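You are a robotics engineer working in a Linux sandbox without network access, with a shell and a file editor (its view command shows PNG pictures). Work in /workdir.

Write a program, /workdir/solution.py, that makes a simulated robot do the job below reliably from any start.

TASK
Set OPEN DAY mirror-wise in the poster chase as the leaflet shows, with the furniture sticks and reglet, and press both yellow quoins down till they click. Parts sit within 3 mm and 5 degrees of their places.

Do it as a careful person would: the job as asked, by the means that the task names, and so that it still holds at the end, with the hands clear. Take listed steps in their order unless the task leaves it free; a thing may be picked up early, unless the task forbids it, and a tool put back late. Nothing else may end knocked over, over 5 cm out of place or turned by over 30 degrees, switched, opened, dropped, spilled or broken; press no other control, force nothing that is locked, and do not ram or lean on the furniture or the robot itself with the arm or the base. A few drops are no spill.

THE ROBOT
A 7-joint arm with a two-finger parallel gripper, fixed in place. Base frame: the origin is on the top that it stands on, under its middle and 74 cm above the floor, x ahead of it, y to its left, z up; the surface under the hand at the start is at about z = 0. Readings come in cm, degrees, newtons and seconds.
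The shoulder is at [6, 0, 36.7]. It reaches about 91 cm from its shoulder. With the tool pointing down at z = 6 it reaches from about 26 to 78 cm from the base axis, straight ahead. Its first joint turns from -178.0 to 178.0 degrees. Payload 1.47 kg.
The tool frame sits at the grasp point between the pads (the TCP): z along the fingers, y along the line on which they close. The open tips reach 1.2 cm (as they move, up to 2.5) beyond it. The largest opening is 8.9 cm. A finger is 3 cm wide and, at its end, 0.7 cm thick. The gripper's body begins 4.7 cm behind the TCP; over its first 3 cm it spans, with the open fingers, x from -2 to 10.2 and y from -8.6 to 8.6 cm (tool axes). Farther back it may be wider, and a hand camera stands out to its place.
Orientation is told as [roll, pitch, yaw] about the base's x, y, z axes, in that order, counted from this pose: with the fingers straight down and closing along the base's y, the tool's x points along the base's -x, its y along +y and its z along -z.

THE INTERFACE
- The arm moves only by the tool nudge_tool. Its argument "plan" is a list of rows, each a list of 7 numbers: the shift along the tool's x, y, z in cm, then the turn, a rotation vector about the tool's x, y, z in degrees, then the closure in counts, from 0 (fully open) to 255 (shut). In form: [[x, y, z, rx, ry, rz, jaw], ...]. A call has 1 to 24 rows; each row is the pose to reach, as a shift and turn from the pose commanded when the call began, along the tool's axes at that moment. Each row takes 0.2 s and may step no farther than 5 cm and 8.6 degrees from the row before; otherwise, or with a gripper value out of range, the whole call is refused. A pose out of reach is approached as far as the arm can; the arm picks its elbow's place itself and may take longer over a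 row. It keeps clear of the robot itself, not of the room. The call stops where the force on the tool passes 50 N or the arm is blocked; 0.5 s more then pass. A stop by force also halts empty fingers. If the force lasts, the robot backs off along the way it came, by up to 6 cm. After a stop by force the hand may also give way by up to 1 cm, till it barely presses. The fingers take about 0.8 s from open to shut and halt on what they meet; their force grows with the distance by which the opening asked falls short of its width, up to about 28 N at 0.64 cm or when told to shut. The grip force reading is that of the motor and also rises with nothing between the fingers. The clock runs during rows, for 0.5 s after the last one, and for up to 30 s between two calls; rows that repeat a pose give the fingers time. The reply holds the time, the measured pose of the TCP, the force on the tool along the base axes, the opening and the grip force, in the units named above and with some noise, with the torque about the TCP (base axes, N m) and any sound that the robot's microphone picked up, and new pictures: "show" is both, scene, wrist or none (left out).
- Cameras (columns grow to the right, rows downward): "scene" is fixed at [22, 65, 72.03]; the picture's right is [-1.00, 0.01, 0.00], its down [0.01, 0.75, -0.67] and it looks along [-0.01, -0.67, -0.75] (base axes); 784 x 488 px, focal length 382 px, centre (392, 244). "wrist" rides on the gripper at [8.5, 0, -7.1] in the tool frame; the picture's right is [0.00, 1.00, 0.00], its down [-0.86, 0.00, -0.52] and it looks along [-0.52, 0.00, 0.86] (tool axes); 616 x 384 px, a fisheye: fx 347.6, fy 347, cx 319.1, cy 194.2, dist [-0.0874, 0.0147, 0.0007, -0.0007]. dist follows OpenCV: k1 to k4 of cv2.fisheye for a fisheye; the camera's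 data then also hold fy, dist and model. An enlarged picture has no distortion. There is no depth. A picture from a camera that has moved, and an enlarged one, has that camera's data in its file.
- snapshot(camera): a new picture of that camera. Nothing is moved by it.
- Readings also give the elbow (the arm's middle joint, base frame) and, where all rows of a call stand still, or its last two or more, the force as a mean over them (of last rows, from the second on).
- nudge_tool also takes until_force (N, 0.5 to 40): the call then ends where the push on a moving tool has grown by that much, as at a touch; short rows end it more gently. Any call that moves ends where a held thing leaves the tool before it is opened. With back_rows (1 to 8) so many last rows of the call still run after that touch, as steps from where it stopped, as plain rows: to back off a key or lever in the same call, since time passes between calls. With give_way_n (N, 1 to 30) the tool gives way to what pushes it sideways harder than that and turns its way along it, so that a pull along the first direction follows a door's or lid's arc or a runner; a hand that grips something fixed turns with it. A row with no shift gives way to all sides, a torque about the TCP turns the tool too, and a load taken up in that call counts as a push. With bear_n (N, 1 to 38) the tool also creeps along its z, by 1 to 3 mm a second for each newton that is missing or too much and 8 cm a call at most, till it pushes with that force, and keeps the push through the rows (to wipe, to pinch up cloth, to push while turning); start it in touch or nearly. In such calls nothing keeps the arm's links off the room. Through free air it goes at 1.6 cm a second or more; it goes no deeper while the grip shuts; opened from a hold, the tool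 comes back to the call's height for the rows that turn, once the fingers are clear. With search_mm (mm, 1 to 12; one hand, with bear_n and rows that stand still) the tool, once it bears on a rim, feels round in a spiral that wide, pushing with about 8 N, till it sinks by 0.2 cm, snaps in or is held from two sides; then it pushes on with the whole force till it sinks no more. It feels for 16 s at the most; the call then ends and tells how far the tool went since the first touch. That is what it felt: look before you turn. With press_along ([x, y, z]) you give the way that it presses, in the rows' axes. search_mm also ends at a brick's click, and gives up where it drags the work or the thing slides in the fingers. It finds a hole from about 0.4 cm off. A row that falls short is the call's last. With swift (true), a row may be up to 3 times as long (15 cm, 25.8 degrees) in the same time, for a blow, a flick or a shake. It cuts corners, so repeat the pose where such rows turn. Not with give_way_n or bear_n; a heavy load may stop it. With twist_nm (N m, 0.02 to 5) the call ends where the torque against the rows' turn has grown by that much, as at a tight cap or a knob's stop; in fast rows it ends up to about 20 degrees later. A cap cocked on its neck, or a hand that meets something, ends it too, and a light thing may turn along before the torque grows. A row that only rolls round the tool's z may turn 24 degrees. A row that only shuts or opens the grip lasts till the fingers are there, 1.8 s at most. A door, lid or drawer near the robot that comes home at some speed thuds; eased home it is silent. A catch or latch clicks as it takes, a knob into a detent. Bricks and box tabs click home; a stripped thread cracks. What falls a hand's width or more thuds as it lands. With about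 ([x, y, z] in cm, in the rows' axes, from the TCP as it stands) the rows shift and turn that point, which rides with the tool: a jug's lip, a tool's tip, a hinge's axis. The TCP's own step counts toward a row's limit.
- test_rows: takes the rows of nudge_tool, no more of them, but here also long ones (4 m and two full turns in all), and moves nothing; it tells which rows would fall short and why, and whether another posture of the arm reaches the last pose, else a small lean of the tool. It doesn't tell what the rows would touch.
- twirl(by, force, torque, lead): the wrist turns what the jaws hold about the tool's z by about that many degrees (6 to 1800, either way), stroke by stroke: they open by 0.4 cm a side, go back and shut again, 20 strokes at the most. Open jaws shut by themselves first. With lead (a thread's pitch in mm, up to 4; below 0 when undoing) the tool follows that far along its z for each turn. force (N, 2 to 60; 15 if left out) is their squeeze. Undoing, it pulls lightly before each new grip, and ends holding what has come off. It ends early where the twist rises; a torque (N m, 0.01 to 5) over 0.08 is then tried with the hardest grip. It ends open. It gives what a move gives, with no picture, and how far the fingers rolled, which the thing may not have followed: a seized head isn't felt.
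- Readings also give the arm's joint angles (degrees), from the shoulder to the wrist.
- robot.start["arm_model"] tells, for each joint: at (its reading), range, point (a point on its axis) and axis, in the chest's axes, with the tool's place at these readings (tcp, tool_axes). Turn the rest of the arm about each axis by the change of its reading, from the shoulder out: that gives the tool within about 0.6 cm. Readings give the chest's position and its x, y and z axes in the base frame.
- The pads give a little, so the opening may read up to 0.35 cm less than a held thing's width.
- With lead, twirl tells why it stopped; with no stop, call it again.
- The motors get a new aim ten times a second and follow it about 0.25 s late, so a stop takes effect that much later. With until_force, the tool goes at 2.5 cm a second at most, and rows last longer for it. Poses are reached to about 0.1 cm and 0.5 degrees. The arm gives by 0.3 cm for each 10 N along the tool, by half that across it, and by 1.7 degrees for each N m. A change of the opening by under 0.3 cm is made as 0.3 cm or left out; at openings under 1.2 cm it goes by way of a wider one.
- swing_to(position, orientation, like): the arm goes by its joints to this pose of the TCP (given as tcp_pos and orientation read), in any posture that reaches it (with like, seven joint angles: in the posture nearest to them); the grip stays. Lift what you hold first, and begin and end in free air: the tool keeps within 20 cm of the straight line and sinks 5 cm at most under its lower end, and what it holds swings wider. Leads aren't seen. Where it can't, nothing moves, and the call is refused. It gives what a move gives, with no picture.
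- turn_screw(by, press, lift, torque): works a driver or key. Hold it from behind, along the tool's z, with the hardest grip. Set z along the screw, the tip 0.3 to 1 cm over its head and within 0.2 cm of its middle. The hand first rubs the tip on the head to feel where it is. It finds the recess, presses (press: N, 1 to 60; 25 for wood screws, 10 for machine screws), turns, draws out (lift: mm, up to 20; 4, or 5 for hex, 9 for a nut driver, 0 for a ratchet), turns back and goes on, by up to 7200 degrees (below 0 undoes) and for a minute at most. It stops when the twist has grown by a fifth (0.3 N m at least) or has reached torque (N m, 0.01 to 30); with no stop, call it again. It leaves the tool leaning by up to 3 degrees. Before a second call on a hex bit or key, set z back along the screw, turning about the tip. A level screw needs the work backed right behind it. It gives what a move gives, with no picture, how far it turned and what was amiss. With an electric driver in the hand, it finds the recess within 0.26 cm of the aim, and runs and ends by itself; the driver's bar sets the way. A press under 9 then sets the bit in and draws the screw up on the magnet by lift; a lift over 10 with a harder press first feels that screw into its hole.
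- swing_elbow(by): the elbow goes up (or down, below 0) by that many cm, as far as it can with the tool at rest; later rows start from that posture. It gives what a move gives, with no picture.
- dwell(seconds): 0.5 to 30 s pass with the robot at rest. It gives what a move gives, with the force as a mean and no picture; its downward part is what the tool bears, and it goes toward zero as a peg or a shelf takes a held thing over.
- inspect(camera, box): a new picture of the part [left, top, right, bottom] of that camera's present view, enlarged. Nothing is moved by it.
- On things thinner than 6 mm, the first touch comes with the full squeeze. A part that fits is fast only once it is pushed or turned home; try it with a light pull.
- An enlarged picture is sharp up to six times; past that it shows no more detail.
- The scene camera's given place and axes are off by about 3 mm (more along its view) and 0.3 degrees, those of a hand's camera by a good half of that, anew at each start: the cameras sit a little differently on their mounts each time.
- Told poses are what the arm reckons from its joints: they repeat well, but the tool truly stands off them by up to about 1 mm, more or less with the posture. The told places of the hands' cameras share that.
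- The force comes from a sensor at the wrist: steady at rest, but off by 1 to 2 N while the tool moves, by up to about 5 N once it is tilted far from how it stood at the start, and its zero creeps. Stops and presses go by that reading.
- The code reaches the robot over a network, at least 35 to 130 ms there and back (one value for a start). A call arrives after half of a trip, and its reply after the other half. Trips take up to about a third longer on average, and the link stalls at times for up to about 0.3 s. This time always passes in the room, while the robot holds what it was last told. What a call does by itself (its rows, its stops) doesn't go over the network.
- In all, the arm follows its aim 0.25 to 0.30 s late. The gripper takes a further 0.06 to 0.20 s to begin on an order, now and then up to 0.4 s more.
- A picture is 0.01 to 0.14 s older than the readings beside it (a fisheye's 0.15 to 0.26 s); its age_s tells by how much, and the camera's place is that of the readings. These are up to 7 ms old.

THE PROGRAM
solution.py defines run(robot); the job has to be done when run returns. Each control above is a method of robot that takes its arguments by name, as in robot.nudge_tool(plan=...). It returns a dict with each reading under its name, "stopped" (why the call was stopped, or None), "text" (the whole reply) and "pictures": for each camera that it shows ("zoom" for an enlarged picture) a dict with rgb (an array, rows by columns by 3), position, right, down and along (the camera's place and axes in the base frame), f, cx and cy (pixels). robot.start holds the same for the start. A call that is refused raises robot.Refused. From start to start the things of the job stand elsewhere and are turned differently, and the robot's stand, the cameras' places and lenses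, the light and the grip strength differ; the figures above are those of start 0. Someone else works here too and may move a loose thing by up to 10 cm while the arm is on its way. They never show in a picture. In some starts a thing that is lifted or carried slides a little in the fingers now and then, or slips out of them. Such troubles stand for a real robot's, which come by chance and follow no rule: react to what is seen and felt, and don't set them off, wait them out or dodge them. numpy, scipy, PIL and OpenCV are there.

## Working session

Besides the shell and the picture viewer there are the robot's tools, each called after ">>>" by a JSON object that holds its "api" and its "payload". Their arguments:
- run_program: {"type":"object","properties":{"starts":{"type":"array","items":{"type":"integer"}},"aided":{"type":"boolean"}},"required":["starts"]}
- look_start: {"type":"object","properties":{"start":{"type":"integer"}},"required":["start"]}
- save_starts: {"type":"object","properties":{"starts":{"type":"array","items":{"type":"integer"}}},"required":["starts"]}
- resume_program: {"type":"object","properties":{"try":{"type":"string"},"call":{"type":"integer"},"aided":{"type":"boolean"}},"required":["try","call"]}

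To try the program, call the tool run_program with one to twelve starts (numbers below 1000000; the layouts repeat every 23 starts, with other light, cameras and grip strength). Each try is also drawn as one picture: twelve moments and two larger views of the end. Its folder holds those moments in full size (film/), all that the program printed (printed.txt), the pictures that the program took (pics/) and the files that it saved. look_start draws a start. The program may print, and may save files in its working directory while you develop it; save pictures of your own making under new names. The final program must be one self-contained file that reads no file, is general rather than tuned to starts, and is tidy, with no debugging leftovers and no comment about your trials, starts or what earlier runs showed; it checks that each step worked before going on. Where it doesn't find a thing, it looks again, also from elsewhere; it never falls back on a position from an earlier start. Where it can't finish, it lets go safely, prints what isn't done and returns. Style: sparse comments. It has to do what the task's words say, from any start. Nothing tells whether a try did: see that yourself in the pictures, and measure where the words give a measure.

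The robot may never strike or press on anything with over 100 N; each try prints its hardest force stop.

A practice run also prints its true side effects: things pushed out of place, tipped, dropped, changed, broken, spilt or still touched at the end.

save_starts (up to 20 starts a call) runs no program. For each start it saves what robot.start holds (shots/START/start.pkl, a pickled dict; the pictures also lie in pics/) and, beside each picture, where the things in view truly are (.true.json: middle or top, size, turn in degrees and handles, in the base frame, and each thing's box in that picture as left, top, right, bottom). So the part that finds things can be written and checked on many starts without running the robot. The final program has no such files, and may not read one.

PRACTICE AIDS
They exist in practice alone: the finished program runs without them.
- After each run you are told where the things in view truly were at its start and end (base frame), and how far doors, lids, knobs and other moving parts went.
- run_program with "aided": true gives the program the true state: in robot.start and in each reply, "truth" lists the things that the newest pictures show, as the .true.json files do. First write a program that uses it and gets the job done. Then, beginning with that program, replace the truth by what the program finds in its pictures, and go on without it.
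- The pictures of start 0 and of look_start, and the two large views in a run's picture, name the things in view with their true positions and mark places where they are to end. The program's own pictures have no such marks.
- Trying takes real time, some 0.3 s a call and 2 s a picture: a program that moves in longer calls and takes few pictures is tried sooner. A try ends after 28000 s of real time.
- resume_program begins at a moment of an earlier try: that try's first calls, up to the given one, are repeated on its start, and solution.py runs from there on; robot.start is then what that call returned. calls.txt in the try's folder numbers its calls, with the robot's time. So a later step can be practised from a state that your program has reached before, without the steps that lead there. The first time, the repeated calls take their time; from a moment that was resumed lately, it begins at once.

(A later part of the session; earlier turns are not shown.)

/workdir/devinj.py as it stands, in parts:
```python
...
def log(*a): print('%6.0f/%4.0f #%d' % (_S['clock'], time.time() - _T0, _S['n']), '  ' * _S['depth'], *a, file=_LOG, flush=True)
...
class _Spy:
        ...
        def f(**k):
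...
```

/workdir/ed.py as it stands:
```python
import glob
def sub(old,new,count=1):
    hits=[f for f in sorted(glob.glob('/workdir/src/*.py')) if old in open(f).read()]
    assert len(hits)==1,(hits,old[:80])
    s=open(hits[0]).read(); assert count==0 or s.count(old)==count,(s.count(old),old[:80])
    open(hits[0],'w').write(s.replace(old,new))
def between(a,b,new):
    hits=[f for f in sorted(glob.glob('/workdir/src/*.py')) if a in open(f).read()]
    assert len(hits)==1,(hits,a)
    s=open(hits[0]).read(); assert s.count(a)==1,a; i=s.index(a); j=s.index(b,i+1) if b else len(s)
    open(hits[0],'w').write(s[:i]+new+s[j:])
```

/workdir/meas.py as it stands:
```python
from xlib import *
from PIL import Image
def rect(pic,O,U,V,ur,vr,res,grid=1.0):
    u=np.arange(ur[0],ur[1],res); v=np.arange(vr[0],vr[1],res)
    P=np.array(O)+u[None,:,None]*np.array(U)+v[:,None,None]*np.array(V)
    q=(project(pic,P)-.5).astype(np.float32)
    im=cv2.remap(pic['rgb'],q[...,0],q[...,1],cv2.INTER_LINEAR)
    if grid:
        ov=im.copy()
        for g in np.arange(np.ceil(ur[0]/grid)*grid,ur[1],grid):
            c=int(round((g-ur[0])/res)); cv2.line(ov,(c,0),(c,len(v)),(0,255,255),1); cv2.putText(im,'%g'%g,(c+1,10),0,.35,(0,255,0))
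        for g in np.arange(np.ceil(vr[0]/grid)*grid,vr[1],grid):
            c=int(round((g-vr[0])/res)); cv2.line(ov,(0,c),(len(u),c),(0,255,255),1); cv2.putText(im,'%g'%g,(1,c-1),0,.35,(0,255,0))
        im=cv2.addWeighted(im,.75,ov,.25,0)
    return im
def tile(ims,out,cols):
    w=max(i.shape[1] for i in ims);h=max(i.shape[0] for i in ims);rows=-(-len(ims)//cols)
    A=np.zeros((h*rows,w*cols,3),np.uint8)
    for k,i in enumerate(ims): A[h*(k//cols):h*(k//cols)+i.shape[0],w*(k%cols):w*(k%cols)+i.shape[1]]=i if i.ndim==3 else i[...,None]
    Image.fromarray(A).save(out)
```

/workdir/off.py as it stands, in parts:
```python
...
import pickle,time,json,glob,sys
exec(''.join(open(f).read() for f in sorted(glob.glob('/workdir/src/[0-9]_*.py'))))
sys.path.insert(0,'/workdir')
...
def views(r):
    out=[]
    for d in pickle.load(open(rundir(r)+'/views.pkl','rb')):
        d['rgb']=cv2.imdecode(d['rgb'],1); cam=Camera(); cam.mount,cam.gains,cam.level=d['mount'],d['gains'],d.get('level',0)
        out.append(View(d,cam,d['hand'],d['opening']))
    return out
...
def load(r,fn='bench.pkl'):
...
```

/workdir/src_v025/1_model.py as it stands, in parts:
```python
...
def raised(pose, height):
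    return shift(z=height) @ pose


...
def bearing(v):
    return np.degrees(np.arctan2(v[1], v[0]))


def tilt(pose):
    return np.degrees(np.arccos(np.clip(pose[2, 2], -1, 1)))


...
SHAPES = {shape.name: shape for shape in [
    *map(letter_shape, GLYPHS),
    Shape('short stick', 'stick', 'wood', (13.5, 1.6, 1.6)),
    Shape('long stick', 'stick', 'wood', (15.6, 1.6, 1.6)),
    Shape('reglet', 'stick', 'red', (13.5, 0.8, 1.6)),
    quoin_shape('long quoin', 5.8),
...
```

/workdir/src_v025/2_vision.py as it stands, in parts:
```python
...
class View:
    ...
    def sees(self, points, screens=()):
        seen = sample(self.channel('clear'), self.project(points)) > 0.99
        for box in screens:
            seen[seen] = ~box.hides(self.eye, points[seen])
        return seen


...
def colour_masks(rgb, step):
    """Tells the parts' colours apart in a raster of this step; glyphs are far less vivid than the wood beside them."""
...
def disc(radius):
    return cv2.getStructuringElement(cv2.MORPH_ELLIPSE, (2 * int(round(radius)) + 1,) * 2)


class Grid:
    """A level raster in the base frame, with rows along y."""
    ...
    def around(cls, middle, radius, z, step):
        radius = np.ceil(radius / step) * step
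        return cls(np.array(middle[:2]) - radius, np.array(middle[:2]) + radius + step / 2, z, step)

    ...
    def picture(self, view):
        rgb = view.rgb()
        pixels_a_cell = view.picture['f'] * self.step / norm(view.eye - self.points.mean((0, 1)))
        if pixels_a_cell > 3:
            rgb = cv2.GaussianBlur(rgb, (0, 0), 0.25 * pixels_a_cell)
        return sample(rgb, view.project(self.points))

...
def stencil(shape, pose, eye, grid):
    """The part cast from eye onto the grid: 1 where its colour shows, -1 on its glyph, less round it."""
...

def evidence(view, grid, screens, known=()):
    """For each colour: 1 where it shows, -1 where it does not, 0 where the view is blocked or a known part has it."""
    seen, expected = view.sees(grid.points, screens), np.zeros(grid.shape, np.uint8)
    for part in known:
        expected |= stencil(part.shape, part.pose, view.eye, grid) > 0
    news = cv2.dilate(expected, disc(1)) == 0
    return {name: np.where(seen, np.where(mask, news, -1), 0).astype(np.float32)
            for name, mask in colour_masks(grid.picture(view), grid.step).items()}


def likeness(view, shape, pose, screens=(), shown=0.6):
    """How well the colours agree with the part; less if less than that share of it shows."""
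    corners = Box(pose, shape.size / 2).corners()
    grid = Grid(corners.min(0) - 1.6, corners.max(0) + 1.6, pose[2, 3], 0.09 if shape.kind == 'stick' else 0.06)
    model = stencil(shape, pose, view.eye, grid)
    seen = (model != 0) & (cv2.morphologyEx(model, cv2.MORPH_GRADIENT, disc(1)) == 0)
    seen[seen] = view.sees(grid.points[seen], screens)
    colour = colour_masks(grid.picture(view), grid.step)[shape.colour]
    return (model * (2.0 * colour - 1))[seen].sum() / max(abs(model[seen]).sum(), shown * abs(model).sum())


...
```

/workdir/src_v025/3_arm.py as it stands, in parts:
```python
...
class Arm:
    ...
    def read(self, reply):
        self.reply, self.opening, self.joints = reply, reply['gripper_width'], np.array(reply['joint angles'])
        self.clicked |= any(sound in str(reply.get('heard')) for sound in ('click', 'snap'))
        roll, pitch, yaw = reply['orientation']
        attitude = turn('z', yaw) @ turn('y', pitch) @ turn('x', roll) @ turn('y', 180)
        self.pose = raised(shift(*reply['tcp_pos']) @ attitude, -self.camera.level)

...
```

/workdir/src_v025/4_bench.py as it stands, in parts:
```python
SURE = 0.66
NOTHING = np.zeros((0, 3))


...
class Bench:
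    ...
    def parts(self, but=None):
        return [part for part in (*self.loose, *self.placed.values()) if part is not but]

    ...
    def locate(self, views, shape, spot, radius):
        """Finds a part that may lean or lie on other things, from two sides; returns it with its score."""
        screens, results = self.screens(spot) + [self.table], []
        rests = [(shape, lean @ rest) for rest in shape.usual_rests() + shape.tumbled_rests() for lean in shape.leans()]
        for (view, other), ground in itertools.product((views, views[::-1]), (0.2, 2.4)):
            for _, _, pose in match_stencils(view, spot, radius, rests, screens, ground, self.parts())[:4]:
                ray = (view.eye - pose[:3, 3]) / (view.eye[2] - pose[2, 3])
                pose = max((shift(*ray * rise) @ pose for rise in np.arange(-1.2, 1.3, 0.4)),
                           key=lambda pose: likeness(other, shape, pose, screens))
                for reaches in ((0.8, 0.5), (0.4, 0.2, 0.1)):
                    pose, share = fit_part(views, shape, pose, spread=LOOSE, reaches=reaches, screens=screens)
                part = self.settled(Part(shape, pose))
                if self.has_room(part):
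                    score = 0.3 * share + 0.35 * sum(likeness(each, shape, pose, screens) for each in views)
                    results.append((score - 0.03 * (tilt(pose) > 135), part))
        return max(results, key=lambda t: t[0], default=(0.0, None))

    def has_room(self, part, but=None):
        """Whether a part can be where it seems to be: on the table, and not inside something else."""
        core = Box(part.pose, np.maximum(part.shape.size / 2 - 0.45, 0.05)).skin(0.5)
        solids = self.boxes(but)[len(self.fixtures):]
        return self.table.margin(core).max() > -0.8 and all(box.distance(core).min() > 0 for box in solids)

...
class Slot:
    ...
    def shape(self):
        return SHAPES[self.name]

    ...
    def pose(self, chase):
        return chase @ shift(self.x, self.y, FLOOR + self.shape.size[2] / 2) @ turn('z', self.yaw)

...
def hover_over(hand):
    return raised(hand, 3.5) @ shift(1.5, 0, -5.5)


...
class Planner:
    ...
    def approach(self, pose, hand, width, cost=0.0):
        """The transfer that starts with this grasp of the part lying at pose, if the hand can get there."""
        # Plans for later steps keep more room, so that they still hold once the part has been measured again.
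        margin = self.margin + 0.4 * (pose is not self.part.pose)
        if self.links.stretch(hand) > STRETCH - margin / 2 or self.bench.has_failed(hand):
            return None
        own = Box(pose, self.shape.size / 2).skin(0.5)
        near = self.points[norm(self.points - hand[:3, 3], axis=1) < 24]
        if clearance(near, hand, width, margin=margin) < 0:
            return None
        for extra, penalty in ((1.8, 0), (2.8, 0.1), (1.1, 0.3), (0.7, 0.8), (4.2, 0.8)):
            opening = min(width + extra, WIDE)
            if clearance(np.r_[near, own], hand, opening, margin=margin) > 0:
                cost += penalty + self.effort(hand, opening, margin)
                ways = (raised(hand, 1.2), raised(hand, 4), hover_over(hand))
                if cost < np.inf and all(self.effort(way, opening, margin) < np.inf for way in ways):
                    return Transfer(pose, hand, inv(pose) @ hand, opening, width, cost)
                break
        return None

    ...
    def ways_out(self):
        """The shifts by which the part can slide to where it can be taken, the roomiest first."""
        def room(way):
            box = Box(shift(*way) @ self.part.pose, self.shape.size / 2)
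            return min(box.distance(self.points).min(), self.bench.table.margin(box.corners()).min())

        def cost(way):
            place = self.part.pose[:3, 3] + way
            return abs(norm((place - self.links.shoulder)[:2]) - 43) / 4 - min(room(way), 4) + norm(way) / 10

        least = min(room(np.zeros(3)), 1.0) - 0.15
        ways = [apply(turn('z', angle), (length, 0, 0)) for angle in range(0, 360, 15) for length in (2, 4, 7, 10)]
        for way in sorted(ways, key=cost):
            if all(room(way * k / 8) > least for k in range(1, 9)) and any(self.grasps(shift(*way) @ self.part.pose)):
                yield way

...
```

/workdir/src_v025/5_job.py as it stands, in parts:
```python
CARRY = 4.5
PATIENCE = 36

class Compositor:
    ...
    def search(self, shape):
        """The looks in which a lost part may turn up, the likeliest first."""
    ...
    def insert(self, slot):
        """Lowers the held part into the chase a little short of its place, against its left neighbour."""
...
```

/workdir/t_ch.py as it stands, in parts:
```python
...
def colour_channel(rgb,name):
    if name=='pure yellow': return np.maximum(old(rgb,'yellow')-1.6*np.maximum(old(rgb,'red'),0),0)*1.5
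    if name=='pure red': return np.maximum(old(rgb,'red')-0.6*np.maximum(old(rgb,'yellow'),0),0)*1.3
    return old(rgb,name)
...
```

```bash
cd /workdir && cat > e1.py <<'E'
import sys; sys.path.insert(0,'/workdir')
from ed import *
between('''def evidence(view, grid''','''def likeness(''','''def expected(view, grid, parts, colour):
    """Where these parts show this colour."""
    mask = np.zeros(grid.shape, np.uint8)
    for part in parts:
        if part.shape.colour == colour:
            mask |= stencil(part.shape, part.pose, view.eye, grid) > 0
    return cv2.dilate(mask, disc(1)) > 0


def evidence(view, grid, screens, known=()):
    """For each colour: 1 where it shows, -1 where it does not, 0 where the view is blocked or a known part has it."""
    seen = view.sees(grid.points, screens)
    return {name: np.where(seen, np.where(mask, ~expected(view, grid, known, name), -1), 0).astype(np.float32)
            for name, mask in colour_masks(grid.picture(view), grid.step).items()}


def novelty(view, part, known):
    """How well the picture agrees with the part where the known parts alone would look different, from -1 to 1."""
    grid = Grid.around(part.pose[:3, 3], part.shape.radius + 1, part.pose[2, 3], 0.1)
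    model, colour = stencil(part.shape, part.pose, view.eye, grid), part.shape.colour
    telling = np.where(expected(view, grid, known, colour), model < -0.9, model > 0) & view.sees(grid.points)
    agreeing = colour_masks(grid.picture(view), grid.step)[colour] == (model > 0)
    return (2 * agreeing[telling] - 1).sum() / max(telling.sum(), 0.3 * (model > 0).sum())


''')
sub('''                if self.has_room(part):
                    score = 0.3''','''                if self.has_room(part) and sum(novelty(each, part, self.parts()) for each in views) > 0.7:
                    score = 0.3''')
sub("for length in (2, 4, 7, 10)]","for length in (1, 2, 4, 7, 10)]")
sub("ways = (raised(hand, 1.2), raised(hand, 4), hover_over(hand))","ways = (raised(hand, 1.2), raised(hand, CARRY), hover_over(hand))")
sub("CARRY = 4.5\n","")
sub("SURE = 0.66\n","SURE = 0.66\nCARRY = 4.5\n")
E
python3 e1.py; cat > t_loc.py <<'E'
# all first locates after a drop in the given runs, with the present code
exec(open('off.py').read().split("if __name")[0])
import re
def d(p): return '%s(%.2f,%.2f,%.2f y%.0f t%.0f)'%(p.shape.name,*p.pose[:3,3],bearing(p.pose[:,0]),tilt(p.pose))
old=colour_channel; MODE=sys.argv[1]
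def colour_channel(rgb,name):
    if name=='pure yellow': return {'pure':lambda:np.maximum(old(rgb,'yellow')-1.6*np.maximum(old(rgb,'red'),0),0)*1.5,'clip':lambda:np.maximum(old(rgb,'yellow'),.2),'old':lambda:old(rgb,'yellow')}[MODE]()
    return old(rgb,name)
_o=outline
def outline(shape,eye): return [('pure '+n if n=='yellow' else n,*r) for n,*r in _o(shape,eye)]
for r in sorted(sum([glob.glob(f'runs/{p}*') for p in sys.argv[3:]],[])):
    L=open(r+'/log.txt').read(); V=None; seen=collections.Counter()
    for m in re.finditer(r'#(\d+) +locate \[view(\d+) view(\d+)\] (.*?) \[(.*?)\] (\S+)\n.*?locate => (.*)',L):
        seen[m[4]]+=1
        if not re.search(sys.argv[2],m[4]) or seen[m[4]]>(1 if '025_start18' not in r else 6): continue
        V=V or views(r[5:]); n=int(m[1])
        fs=[(int(re.search(r'(\d+).pkl',f)[1]),f) for f in glob.glob(r+'/[st]*[0-9].pkl')]
        b=load(r[5:],max(f for f in fs if f[0]<n)[1].split('/')[-1]).bench
        vs=V[int(m[2])],V[int(m[3])]
        s,p=b.locate(vs,SHAPES[m[4]],np.array(m[5].split(),float),float(m[6]))
        print(r[5:],n,m[7],'| %.2f'%s,p and (d(p),['%.2f'%novelty(v,p,b.parts()) for v in vs]),flush=True)
E
export OMP_NUM_THREADS=1; (python3 t_loc.py old quoin 024 025 > my/l1.txt &) ; python3 t_loc.py clip quoin 024 025 > my/l2.txt;  python3 t_loc.py pure quoin 024 025 > my/l3.txt; cat my/l1.txt; cut -d'|' -f2 my/l2.txt; echo;  cut -d'|' -f2 my/l3.txt
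```

```text
024_start0 730 [0.86 long quoinP(40.41,25.66,3.07 y-13.9 t89.6)] | 0.86 ('long quoin(40.39,25.64,2.85 y-14 t66)', ['0.84', '0.80'])
024_start14 737 [0.84 long quoinP(38.95,24.95,2.79 y-12.6 t87.8)] | 0.82 ('long quoin(38.81,24.99,2.76 y-13 t88)', ['0.82', '0.81'])
024_start22 757 [0.85 long quoinP(38.40,14.56,3.44 y30.8 t22.4)] | 0.84 ('long quoin(38.40,14.56,3.45 y31 t22)', ['0.74', '0.68'])
025_start11 698 [0.78 short quoinP(34.62,28.21,2.83 y-88.5 t61.6)] | 0.79 ('short quoin(34.63,28.14,2.59 y90 t138)', ['0.81', '0.75'])
025_start5 541 [0.84 long quoinH(42.83,-1.17,2.63 h13.4 l-3.7 r52.0)] | 0.88 ('long quoin(42.84,-1.17,2.66 y10 t103)', ['0.75', '0.77'])
025_start5 657 [0.75 short quoinH(51.29,2.74,3.95 h-108.4 l0.2 r27.4)] | 0.90 ('short quoin(51.15,2.80,3.76 y71 t4)', ['0.73', '0.81'])
025_start7 704 [0.00 None] | 0.88 ('short quoin(43.92,14.44,3.83 y69 t6)', ['0.71', '0.79'])
 0.92 ('long quoin(40.39,25.58,2.91 y-13 t63)', ['0.85', '0.85'])
 0.87 ('long quoin(38.90,24.89,2.74 y168 t113)', ['0.84', '0.85'])
 0.95 ('long quoin(38.41,14.57,3.41 y30 t22)', ['0.85', '0.84'])
 0.76 ('short quoin(34.80,28.17,2.74 y91 t35)', ['0.79', '0.71'])
 0.94 ('long quoin(42.80,-1.19,2.45 y10 t96)', ['0.84', '0.89'])
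 0.93 ('short quoin(51.14,2.79,3.70 y71 t3)', ['0.76', '0.84'])
 0.91 ('short quoin(43.80,14.43,3.69 y68 t0)', ['0.83', '0.88'])

 0.91 ('long quoin(40.39,25.61,2.94 y-13 t63)', ['0.85', '0.85'])
 0.86 ('long quoin(38.79,24.97,2.76 y-13 t87)', ['0.83', '0.82'])
 0.91 ('long quoin(38.41,14.58,3.43 y30 t21)', ['0.83', '0.79'])
 0.77 ('short quoin(34.78,28.14,2.78 y-92 t109)', ['0.69', '0.77'])
 0.93 ('long quoin(42.80,-1.19,2.53 y10 t97)', ['0.82', '0.85'])
 0.97 ('short quoin(51.11,2.79,3.68 y71 t2)', ['0.80', '0.85'])
 0.91 ('short quoin(43.87,14.44,3.76 y68 t1)', ['0.81', '0.86'])
```

```bash
cd /workdir && sed -i "s/return np.maximum(old(rgb,'yellow')-1.6\*np.maximum(old(rgb,'red'),0),0)\*1.5/return np.maximum(old(rgb,'yellow'),0.18)/; s/return np.maximum(old(rgb,'red')-0.6.*/return np.maximum(old(rgb,'red'),0.09)/" t_ch.py && OMP_NUM_THREADS=1 python3 t_ch.py & cd /workdir; OMP_NUM_THREADS=1 python3 t_loc.py clip '^[A-Z]$|stick|reglet' 023 024 025; wait
```

```text
023_start32 74 [0.89 short stickP(43.57,4.00,1.20 y-90.3 t0.0)] | 0.88 ('short stick(43.57,4.01,1.20 y-90 t0)', ['0.87', '0.97'])
('quoin', 'table') 172 mean [0.91 0.79 0.03 0.01 0.58] p10 [0.82 0.48] p90 [0.08 0.02 2.  ] max [0.13 0.09 8.35]
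('stick', 'table') 52 mean [0.72 0.77 0.06 0.02 0.14] p10 [0.57 0.58] p90 [0.13 0.03 0.33] max [0.18 0.09 0.67]
('stick', 'chase') 63 mean [0.68 0.7  0.03 0.01 0.06] p10 [0.49 0.52] p90 [0.05 0.01 0.12] max [0.16 0.07 0.57]
('quoin', 'chase') 22 mean [0.9  0.95 0.01 0.   0.04] p10 [0.81 0.91] p90 [0.04 0.   0.08] max [0.05 0.01 0.13]
023_start32 413 [0.95 DP(40.40,23.67,1.15 y-26.3 t0.0)] | 0.95 ('D(40.40,23.67,1.15 y-26 t0)', ['0.84', '0.81'])
023_start42 310 [0.93 AP(62.02,15.20,1.15 y140.4 t0.0)] | 0.93 ('A(62.02,15.20,1.15 y140 t0)', ['0.88', '0.87'])
023_start42 438 [0.75 long stickP(23.30,23.39,0.80 y-14.6 t0.0)] | 0.74 ('long stick(24.60,23.05,0.80 y166 t0)', ['0.46', '0.53'])
023_start43 123 [0.87 NP(65.24,8.00,1.53 y-149.6 t3.8)] | 0.87 ('N(65.24,8.00,1.38 y-150 t4)', ['0.85', '0.64'])
024_start0 97 [0.92 NP(49.98,18.12,1.55 y12.2 t0.0)] | 0.92 ('N(49.98,18.12,1.55 y12 t0)', ['0.88', '0.97'])
024_start0 204 [0.88 PP(52.63,21.97,1.76 y-173.6 t2.7)] | 0.88 ('P(52.62,21.97,1.72 y-174 t3)', ['0.84', '0.94'])
024_start0 291 [0.86 OP(53.06,23.74,2.34 y0.7 t20.0)] | 0.86 ('O(53.06,23.73,2.34 y-179 t20)', ['0.90', '0.87'])
024_start0 411 [0.76 YP(53.94,12.22,3.93 y-177.5 t15.0)] | 0.78 ('Y(53.86,12.12,3.82 y-178 t15)', ['0.88', '0.80'])
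024_start0 510 [0.69 DP(52.52,17.31,3.85 y157.0 t2.2)] | 0.69 ('D(52.54,17.33,3.91 y158 t1)', ['0.72', '0.70'])
024_start0 535 [0.68 EP(50.25,15.27,1.55 y178.1 t0.0)] | 0.67 ('E(50.25,15.27,1.55 y178 t0)', ['0.81', '0.29'])
024_start0 635 [0.82 long stickP(55.55,27.94,3.15 y89.5 t11.6)] | 0.81 ('long stick(55.56,27.94,3.01 y90 t11)', ['0.73', '0.86'])
024_start11 148 [0.94 EP(35.10,30.41,2.66 y-175.5 t25.7)] | 0.95 ('E(35.10,30.42,2.61 y-175 t26)', ['0.84', '0.89'])
024_start11 335 [0.86 YP(45.88,16.99,3.82 y145.0 t10.7)] | 0.85 ('Y(45.88,16.99,3.72 y145 t11)', ['0.80', '0.80'])
024_start11 477 [0.76 short stickP(44.51,19.39,3.62 y31.3 t8.3)] | 0.77 ('short stick(44.51,19.39,3.61 y31 t8)', ['0.73', '0.70'])
024_start12 124 [0.94 EP(40.97,20.52,1.55 y145.5 t0.0)] | 0.94 ('E(40.98,20.52,1.55 y145 t0)', ['0.85', '0.87'])
024_start12 239 [0.88 OP(47.76,10.70,3.36 y-150.6 t10.6)] | 0.86 ('O(47.76,10.70,3.31 y29 t11)', ['0.84', '0.90'])
024_start12 380 [0.91 AP(56.97,15.51,2.22 y173.5 t32.4)] | 0.91 ('A(56.97,15.51,2.22 y173 t32)', ['0.91', '0.93'])
024_start12 462 [0.92 DP(41.03,24.33,1.55 y-148.8 t0.0)] | 0.91 ('D(41.03,24.33,1.55 y-149 t0)', ['0.85', '0.91'])
024_start12 559 [0.74 short stickP(50.15,19.95,3.77 y-178.0 t6.6)] | 0.73 ('short stick(50.15,19.95,3.71 y2 t6)', ['0.80', '0.64'])
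024_start14 94 [0.97 NP(50.32,18.42,1.55 y13.8 t0.0)] | 0.96 ('N(50.32,18.42,1.55 y14 t0)', ['0.89', '0.95'])
024_start14 193 [0.93 PP(52.12,22.65,1.55 y-168.5 t0.0)] | 0.93 ('P(52.12,22.65,1.55 y-168 t0)', ['0.79', '0.81'])
024_start14 277 [0.91 OP(53.33,24.92,2.35 y-176.6 t31.0)] | 0.91 ('O(53.33,24.92,2.35 y-177 t31)', ['0.90', '0.85'])
024_start14 508 [0.77 DP(51.91,19.25,3.92 y170.1 t1.5)] | 0.77 ('D(51.91,19.24,3.91 y170 t1)', ['0.75', '0.75'])
024_start14 594 [0.78 long stickP(54.08,29.17,2.93 y93.4 t9.4)] | 0.79 ('long stick(54.09,29.17,2.93 y-87 t9)', ['0.81', '0.85'])
024_start22 119 [0.91 NP(36.32,26.36,3.12 y22.6 t1.8)] | 0.92 ('N(36.32,26.34,3.11 y-158 t1)', ['0.85', '0.92'])
024_start22 326 [0.84 OP(46.22,24.61,2.37 y141.4 t19.9)] | 0.83 ('O(46.22,24.61,2.37 y141 t20)', ['0.86', '0.88'])
024_start22 495 [0.89 DP(51.99,10.11,3.41 y152.5 t11.0)] | 0.89 ('D(51.99,10.11,3.41 y153 t11)', ['0.81', '0.84'])
024_start22 636 [0.81 long stickP(50.22,10.20,3.08 y108.0 t12.3)] | 0.81 ('long stick(50.20,10.21,3.06 y108 t12)', ['0.81', '0.87'])
024_start22 661 [0.71 EP(47.59,15.34,1.55 y178.1 t0.0)] | 0.71 ('E(47.59,15.35,1.55 y178 t0)', ['0.77', '0.30'])
024_start8 65 [0.92 short stickP(26.65,-36.60,2.84 y63.4 t4.2)] | 0.92 ('short stick(26.65,-36.56,2.80 y63 t5)', ['0.80', '0.83'])
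024_start8 207 [0.91 PP(40.35,-32.54,1.55 y51.5 t0.0)] | 0.90 ('P(40.35,-32.53,1.55 y51 t0)', ['0.78', '0.91'])
024_start8 289 [0.73 OH(20.12,-43.70,1.15 h44.9 l-0.0 r-0.0)] | 0.82 ('O(28.86,-35.23,3.84 y-99 t14)', ['0.72', '0.84'])
025_start11 69 [0.95 short stickP(35.35,26.54,2.30 y179.9 t10.4)] | 0.94 ('short stick(35.35,26.54,2.29 y180 t11)', ['0.89', '0.87'])
025_start11 144 [0.95 NP(32.75,29.29,3.06 y3.2 t1.9)] | 0.93 ('N(32.75,29.30,3.06 y3 t2)', ['0.86', '0.91'])
025_start11 198 [0.90 EP(36.65,26.95,1.55 y148.2 t0.0)] | 0.89 ('E(36.65,26.95,1.55 y148 t0)', ['0.81', '0.85'])
025_start11 370 [0.89 YP(48.56,16.88,3.76 y-153.5 t11.9)] | 0.89 ('Y(48.56,16.88,3.75 y-153 t12)', ['0.82', '0.89'])
025_start11 439 [0.88 AP(47.97,18.56,3.89 y162.1 t0.6)] | 0.88 ('A(47.97,18.56,3.89 y162 t1)', ['0.76', '0.77'])
025_start11 493 [0.84 DP(36.98,28.40,1.55 y-175.5 t0.0)] | 0.83 ('D(36.98,28.40,1.55 y-175 t0)', ['0.74', '0.63'])
025_start13 116 [0.88 NP(41.69,-32.66,2.20 y110.4 t90.0)] | 0.89 ('N(41.69,-32.66,2.20 y111 t90)', ['0.79', '0.89'])
025_start18 305 [0.93 YP(45.46,7.20,1.55 y26.8 t0.0)] | 0.93 ('Y(45.46,7.20,1.55 y27 t0)', ['0.95', '0.92'])
025_start18 436 [0.00 None] | 0.00 None
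025_start18 450 [0.65 short stickP(46.18,17.63,3.78 y-174.1 t14.8)] | 0.00 None
025_start18 495 [0.00 None] | 0.00 None
025_start18 509 [0.68 short stickP(45.34,17.55,3.18 y8.7 t1.8)] | 0.00 None
025_start18 531 [0.67 short stickP(45.63,18.04,2.62 y8.8 t12.3)] | 0.00 None
025_start18 549 [0.70 short stickP(44.93,17.94,2.52 y8.6 t13.5)] | 0.00 None
025_start5 347 [0.77 DP(53.64,8.05,3.91 y-24.7 t1.4)] | 0.76 ('D(53.64,8.06,3.91 y-25 t1)', ['0.79', '0.80'])
025_start5 424 [0.95 short stickP(58.14,-1.82,2.77 y29.6 t4.2)] | 0.94 ('short stick(58.14,-1.82,2.77 y30 t4)', ['0.78', '0.83'])
025_start7 115 [0.93 NP(46.37,19.91,2.51 y-0.5 t23.1)] | 0.92 ('N(46.37,19.91,2.50 y-0 t23)', ['0.87', '0.87'])
025_start7 290 [0.86 regletP(34.54,20.61,2.06 y-1.6 t87.5)] | 0.87 ('reglet(34.54,20.62,2.08 y-2 t87)', ['0.84', '0.72'])
025_start7 409 [0.92 AP(41.36,17.45,1.55 y-171.8 t0.0)] | 0.92 ('A(41.36,17.45,1.55 y-172 t0)', ['0.87', '0.91'])
025_start7 516 [0.86 short stickP(30.70,17.41,2.88 y155.2 t9.4)] | 0.85 ('short stick(30.69,17.41,2.91 y155 t9)', ['0.89', '0.81'])
025_start8 94 [0.96 NP(41.01,-35.59,1.55 y66.2 t0.0)] | 0.96 ('N(41.01,-35.59,1.55 y66 t0)', ['0.85', '0.95'])
025_start8 157 [0.93 EP(36.03,-24.34,3.16 y15.5 t0.5)] | 0.93 ('E(36.02,-24.34,3.16 y16 t1)', ['0.80', '0.88'])
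025_start8 264 [0.77 OP(30.58,-35.68,3.78 y44.7 t2.1)] | 0.77 ('O(30.58,-35.68,3.78 y44 t3)', ['0.76', '0.79'])
025_start8 356 [0.93 YP(42.79,-31.15,3.15 y43.7 t7.7)] | 0.93 ('Y(42.79,-31.15,3.14 y44 t8)', ['0.90', '0.90'])
025_start8 454 [0.92 DP(40.17,-28.94,3.50 y76.8 t8.8)] | 0.92 ('D(40.17,-28.94,3.55 y77 t9)', ['0.84', '0.90'])
025_start8 549 [0.79 short stickP(37.02,-31.17,3.59 y46.9 t4.5)] | 0.78 ('short stick(37.03,-31.19,3.61 y-133 t5)', ['0.82', '0.93'])
```

```bash
cd /workdir && ls && wc -l src/*.py && cat src/1_model.py
```

```text
__pycache__
build.sh
chk.py
dev.py
devinj.py
drops.py
e1.py
e2.py
ed.py
glyphs.py
inj.py
lg.sh
lq.sh
m2.py
meas.py
mont.py
my
off.py
ov.py
pics
runs
shots
solution.py
src
src_v015
src_v019
src_v023
src_v025
start0
t_a.py
t_all.py
t_cal.py
t_cal2.py
t_ch.py
t_hand.py
t_loc.py
t_m.py
t_mc.py
t_plan.py
t_q.py
t_r.py
t_rec.py
t_survey.py
t_tin.py
xlib.py
   302 src/1_model.py
   509 src/2_vision.py
   250 src/3_arm.py
   464 src/4_bench.py
   583 src/5_job.py
  2108 total
"""Sets OPEN DAY mirror-wise in the poster chase and locks it with the two quoins.

Lengths are in cm, angles in degrees, poses are 4 x 4 matrices.
"""
import collections
import functools
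import heapq
import itertools
from contextlib import suppress
from dataclasses import dataclass, replace

import cv2
import numpy as np
from numpy.linalg import inv, norm
from scipy.spatial import ConvexHull
from scipy.spatial.transform import Rotation

# The chase's frame: origin under its middle, y toward HEAD, x toward the short quoin.
INNER = (8.25, 7.85)
OUTER = (10.45, 10.05)
FLOOR, RIM = 0.4, 2.0
RED_MARKS = ((-4.4, 1.4, -8.7, -8.2), (8.6, 9.1, -2.1, 2.1))

LEAFLET_WIDTH, LEAFLET_HEIGHT, LEAFLET_LEAN = 42.0, 30.6, 30.0
LETTER_DEPTH, LETTER_HEIGHT, RELIEF = 5.1, 2.3, 0.25

# Each block's width and its raised glyph as seen from above, in tenths of a mm.
GLYPHS = {
    'O': (3.71, '20,-239 58,-230 88,-213 114,-190 136,-161 152,-124 164,-82 171,-28 171,28 164,82 152,124 136,161 '
                '114,190 88,213 58,230 20,239 -20,239 -58,230 -88,213 -114,190 -136,161 -152,124 -164,82 -171,28 '
                '-171,-28 -164,-82 -152,-124 -136,-161 -114,-190 -88,-213 -58,-230 -20,-239 | -13,-163 -47,-149 '
                '-76,-116 -94,-65 -100,0 -94,65 -76,116 -47,149 -13,163 13,163 47,149 76,116 94,65 100,0 94,-65 '
                '76,-116 47,-149 13,-163'),
    'P': (3.21, '144,-238 144,238 -27,239 -70,230 -96,215 -113,200 -132,171 -146,112 -146,74 -140,29 -128,-1 '
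                '-102,-38 -62,-63 -32,-70 73,-70 73,-238 | -61,37 -71,71 -69,116 -58,138 -38,156 -17,162 73,162 '
                '73,8 -21,8 -43,17'),
    'E': (2.91, '130,-237 130,238 -121,238 -121,161 63,161 63,41 -106,41 -106,-35 63,-35 63,-162 -130,-162 '
                '-130,-237'),
    'N': (3.60, '164,-237 164,237 77,237 -96,-124 -96,237 -164,237 -164,-237 -73,-237 96,119 96,-237'),
    'D': (4.21, '-38,-232 10,-238 195,-238 195,238 10,238 -39,231 -76,218 -111,199 -139,176 -164,142 -182,101 '
                '-192,60 -196,0 -192,-60 -182,-101 -164,-142 -139,-176 -111,-199 -76,-218 | -46,-141 -69,-119 '
                '-89,-86 -103,-24 -103,24 -89,86 -69,119 -46,141 -20,155 20,162 104,162 104,-162 20,-162 -20,-155'),
    'A': (4.71, '-220,-237 -130,-237 -86,-116 86,-116 130,-237 220,-237 56,238 -56,238 | -64,-38 0,161 64,-38'),
    'Y': (4.51, '-47,-237 47,-237 47,-42 208,238 113,238 0,42 -113,238 -208,238 -47,-42'),
    'B': (3.41, '-66,-234 -38,-238 154,-238 154,238 -40,238 -68,230 -92,218 -121,187 -136,135 -131,75 -110,36 '
                '-78,12 -119,-8 -140,-32 -152,-60 -156,-116 -152,-150 -135,-186 -96,-222 | -59,82 -62,116 -56,140 '
                '-44,155 -12,165 82,165 82,46 -14,46 -48,62 | -80,-122 -82,-82 -73,-56 -57,-40 -23,-30 82,-30 '
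                '82,-166 -21,-166 -46,-161 -68,-146'),
    'V': (4.01, '40,-237 183,237 103,237 0,-148 -103,237 -183,237 -40,-237'),
}


class Trouble(Exception):
    """A step did not work and has to be looked at and tried again."""


class Jammed(Trouble):
    """A part lies at its place but does not go home there."""


class Cramped(Trouble):
    """The fingers have no room to take a part where it lies."""


def shift(x=0.0, y=0.0, z=0.0):
    pose = np.eye(4)
    pose[:3, 3] = x, y, z
    return pose


def raised(pose, height):
    return shift(z=height) @ pose


def turn(axis, angle):
    i, j = {'x': (1, 2), 'y': (2, 0), 'z': (0, 1)}[axis]
    c, s = np.cos(np.radians(angle)), np.sin(np.radians(angle))
    pose = np.eye(4)
    pose[i, i], pose[i, j], pose[j, i], pose[j, j] = c, -s, s, c
    return pose


def twist(six):
    pose = shift(*six[:3])
    pose[:3, :3] = cv2.Rodrigues(np.radians(np.asarray(six[3:], float)))[0]
    return pose


def untwist(pose):
    return np.r_[pose[:3, 3], Rotation.from_matrix(pose[:3, :3]).as_rotvec(degrees=True)]


def apply(pose, points):
    return np.asarray(points, float) @ pose[:3, :3].T + pose[:3, 3]


def unit(v):
    return v / (norm(v, axis=-1, keepdims=True) + 1e-12)


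def wrap(angle):
    return (angle + 180.0) % 360.0 - 180.0


def bearing(v):
    return np.degrees(np.arctan2(v[1], v[0]))


def tilt(pose):
    return np.degrees(np.arccos(np.clip(pose[2, 2], -1, 1)))


def apart(a, b):
    return norm(a[:2, 3] - b[:2, 3])


def at_height(points, z):
    points = np.asarray(points, float)
    return np.concatenate([points[..., :2], np.full(points.shape[:-1] + (1,), float(z))], -1)


def pointing(heading, lean=0.0, roll=0.0):
    """The tool pointing down with its camera toward heading; lean tips the fingers that way."""
    return turn('z', heading) @ turn('x', 180) @ turn('y', lean) @ turn('x', roll)


@dataclass
class Box:
    pose: np.ndarray
    half: np.ndarray

    @classmethod
    def between(cls, low, high, frame=np.eye(4)):
        low, high = np.array(low, float), np.array(high, float)
        return cls(frame @ shift(*(low + high) / 2), abs(high - low) / 2)

    def grown(self, margin):
        return Box(self.pose, self.half + margin)

    def corners(self):
        return apply(self.pose, np.array(list(itertools.product((-1, 1), repeat=3))) * self.half)

    def skin(self, spacing):
        axes = [np.linspace(-h, h, int(np.ceil(2 * h / spacing)) + 1) for h in self.half]
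        grid = np.stack(np.meshgrid(*axes), -1).reshape(-1, 3)
        return apply(self.pose, grid[(abs(grid) > self.half - 1e-6).any(1)])

    def local(self, points):
        return (points - self.pose[:3, 3]) @ self.pose[:3, :3]

    def distance(self, points):
        d = abs(self.local(points)) - self.half
        return norm(np.maximum(d, 0), axis=-1) + np.minimum(d.max(-1), 0)

    def hides(self, eye, points):
        start = self.local(eye)
        ray = self.local(points) - start + 1e-9
        a, b = (-self.half - start) / ray, (self.half - start) / ray
        enter, leave = np.minimum(a, b).max(-1), np.maximum(a, b).min(-1)
        return (enter < leave) & (leave > 0) & (enter < 1 - 0.15 / norm(ray, axis=-1))


class Shape:
    """A convex part, centred, with z up as it stands in the forme and x along its line."""

    def __init__(self, name, kind, colour, size, corners=None, glyph=()):
        self.name, self.kind, self.colour, self.glyph = name, kind, colour, glyph
        self.size = np.array(size, float)
        self.corners = Box(np.eye(4), self.size / 2).corners() if corners is None else np.array(corners)
        self.top = self.corners[:, 2].max()
        self.radius = norm(self.size) / 2
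        self.alike = [np.eye(4)]
        if kind != 'letter' or name in 'ON':
            self.alike.append(turn('z', 180))
        if kind == 'stick':
            rolls = range(0, 360, 90 if size[1] == size[2] else 180)
            self.alike = [a @ turn('x', roll) for a in self.alike for roll in rolls]

        hull = ConvexHull(self.corners)
        rows = []
        for i, j in itertools.combinations(range(len(hull.simplices)), 2):
            shared = np.intersect1d(hull.simplices[i], hull.simplices[j])
            faces = hull.equations[[i, j], :3]
            if len(shared) == 2 and faces[0] @ faces[1] < 0.9999:
                a, b = self.corners[shared]
                rows += [(p, unit(b - a), *faces) for p in along(a, b)]
        self.edges = np.array(rows).transpose(1, 0, 2)
        skin = Box(np.eye(4), self.size / 2).skin(0.22)
        self.faces = skin[(skin @ hull.equations[:, :3].T + hull.equations[:, 3]).max(1) < 0.05]
        rows = [(p, unit(b - a)) for loop in glyph for a, b in zip(loop, np.roll(loop, -1, 0)) for p in along(a, b)]
        self.strokes = np.array(rows).reshape(-1, 2, 3).transpose(1, 0, 2)

    def resting(self, attitude, x, y, ground=0.0):
        return shift(x, y, ground + abs(attitude[2, :3]) @ self.size / 2) @ attitude

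    def usual_rests(self):
        return [turn('x', 90), np.eye(4)] if self.kind == 'quoin' else [np.eye(4)]

    def tumbled_rests(self):
        if self.kind == 'letter':
            return [turn('x', 90), turn('x', -90), turn('y', 90), turn('y', -90), turn('x', 180)]
        if self.kind == 'quoin':
            return [turn('x', 180)]
        return [turn('x', 90)] if self.size[1] != self.size[2] else []

    def quarter_turns(self, pose):
        """How often it has to be turned over to be upright. A flat reglet goes by way of standing on its end."""
        if self.kind != 'stick':
            return round(tilt(pose) / 90)
        return 0 if any(tilt(pose @ alike) < 45 for alike in self.alike) else 1 if abs(pose[2, 0]) > 0.7 else 2

    def leans(self):
        if self.kind == 'stick':
            return [turn('y', angle) for angle in (0, 9, 20)]
        angles = (-50, -25, 25, 50) if self.kind == 'letter' else (-25, 25)
        return [np.eye(4)] + [turn(axis, angle) for axis in 'xy' for angle in angles]


def along(a, b, most=18):
    length = norm(b - a)
    count = min(most, int(np.ceil(length / 0.28))) if length > 0.2 else 0
    inset = min(0.2, length / 2)
    return [a + unit(b - a) * s for s in np.linspace(inset, length - inset, count)]


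def letter_shape(name):
    width, text = GLYPHS[name]
    half = np.array([width, LETTER_DEPTH, LETTER_HEIGHT]) / 2
    loops = [np.array([pair.split(',') for pair in loop.split()], float) / 100 for loop in text.split('|')]
    body = Box.between(-half, half - [0, 0, RELIEF]).corners()
    return Shape(name, 'letter', 'wood', 2 * half, body, [at_height(loop, half[2]) for loop in loops])


def quoin_shape(name, length):
    rings = ((-1.05, 0.22), (-0.15, 0.0), (0.98, 0.0), (1.05, 0.07))
    corners = [(sx * (length / 2 - inset), sy * (0.65 - inset), z)
               for z, inset in rings for sx in (-1, 1) for sy in (-1, 1)]
    return Shape(name, 'quoin', 'yellow', (length, 1.3, 2.1), corners)


SHAPES = {shape.name: shape for shape in [
    *map(letter_shape, GLYPHS),
    Shape('short stick', 'stick', 'wood', (13.5, 1.6, 1.6)),
    Shape('long stick', 'stick', 'wood', (15.6, 1.6, 1.6)),
    Shape('reglet', 'stick', 'red', (13.5, 0.8, 1.6)),
    quoin_shape('long quoin', 5.8),
    quoin_shape('short quoin', 4.2),
]}


@dataclass(eq=False)
class Part:
    """twin is the longer or shorter part that this may just as well be, while one of its ends is hidden."""
    shape: Shape
    pose: np.ndarray
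    twin: 'Part' = None

    def box(self):
        return Box(self.pose, self.shape.size / 2)


def chase_walls(chase):
    (a, b), (c, d) = INNER, OUTER
    spans = ((-c, -d, -a, d), (a, -d, c, d), (-c, -d, c, -b), (-c, b, c, d),
             (-5.0, -b, -4.5, -7.07), (1.5, -b, 2.0, -7.07), (7.47, -2.7, a, -2.2), (7.47, 2.2, a, 2.7))
    return [Box.between((x0, y0, 0), (x1, y1, RIM), chase) for x0, y0, x1, y1 in spans]


def leaflet_boxes(leaflet):
    """The leaning board and its stand; the frame lies at the board's foot with y to the back."""
    half = LEAFLET_WIDTH / 2
    return [Box.between((-half, 0, 0), (half, 1, LEAFLET_HEIGHT), leaflet @ turn('x', -LEAFLET_LEAN)),
            Box.between((-half, 7, 0), (half, 19.5, 13), leaflet),
            Box.between((-half, 0.5, 0), (half, 19.5, 1), leaflet)]


ROBOT_STAND = [Box.between((-14, -13.6, 6.4), (14.3, 22.2, 10.4))] + [
    Box.between((-11, -4.6, 0), (11, 4.6, 7), turn('z', a)) for a in (0, 45, 90, 135)]
ROBOT_COLUMN = Box.between((-3, -9, 10), (15, 9, 45))

OPENINGS = (0.0, 0.79, 1.69, 3.28, 5.08, 6.8, 8.89)
WIDE = OPENINGS[-1]
FINGER, FINGER_HALF_WIDTH = 0.7, 1.5


def jaw_counts(opening):
    return int(round(np.interp(opening, OPENINGS, (255, 230, 205, 160, 110, 60, 0))))


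def tip_reach(opening):
    """How far the fingertips stand beyond the TCP."""
    return float(np.interp(opening, OPENINGS, (2.44, 2.49, 2.51, 2.47, 2.28, 1.93, 1.22)))


def finger_boxes(opening, hand=np.eye(4)):
    """Blade, rib and knuckle of each finger."""
    y, tip = opening / 2, tip_reach(opening)
    spans = ((FINGER_HALF_WIDTH, FINGER, 0, 4.0), (0.9, 1.35, 0.8, 4.0), (1.4, 2.0, 4.0, 5.5), (1.4, 4.2, 5.3, 7.0))
    return [Box.between((-x, side * y, tip - back), (x, side * (y + thick), tip - front), hand)
            for side in (-1, 1) for x, thick, front, back in spans]
```

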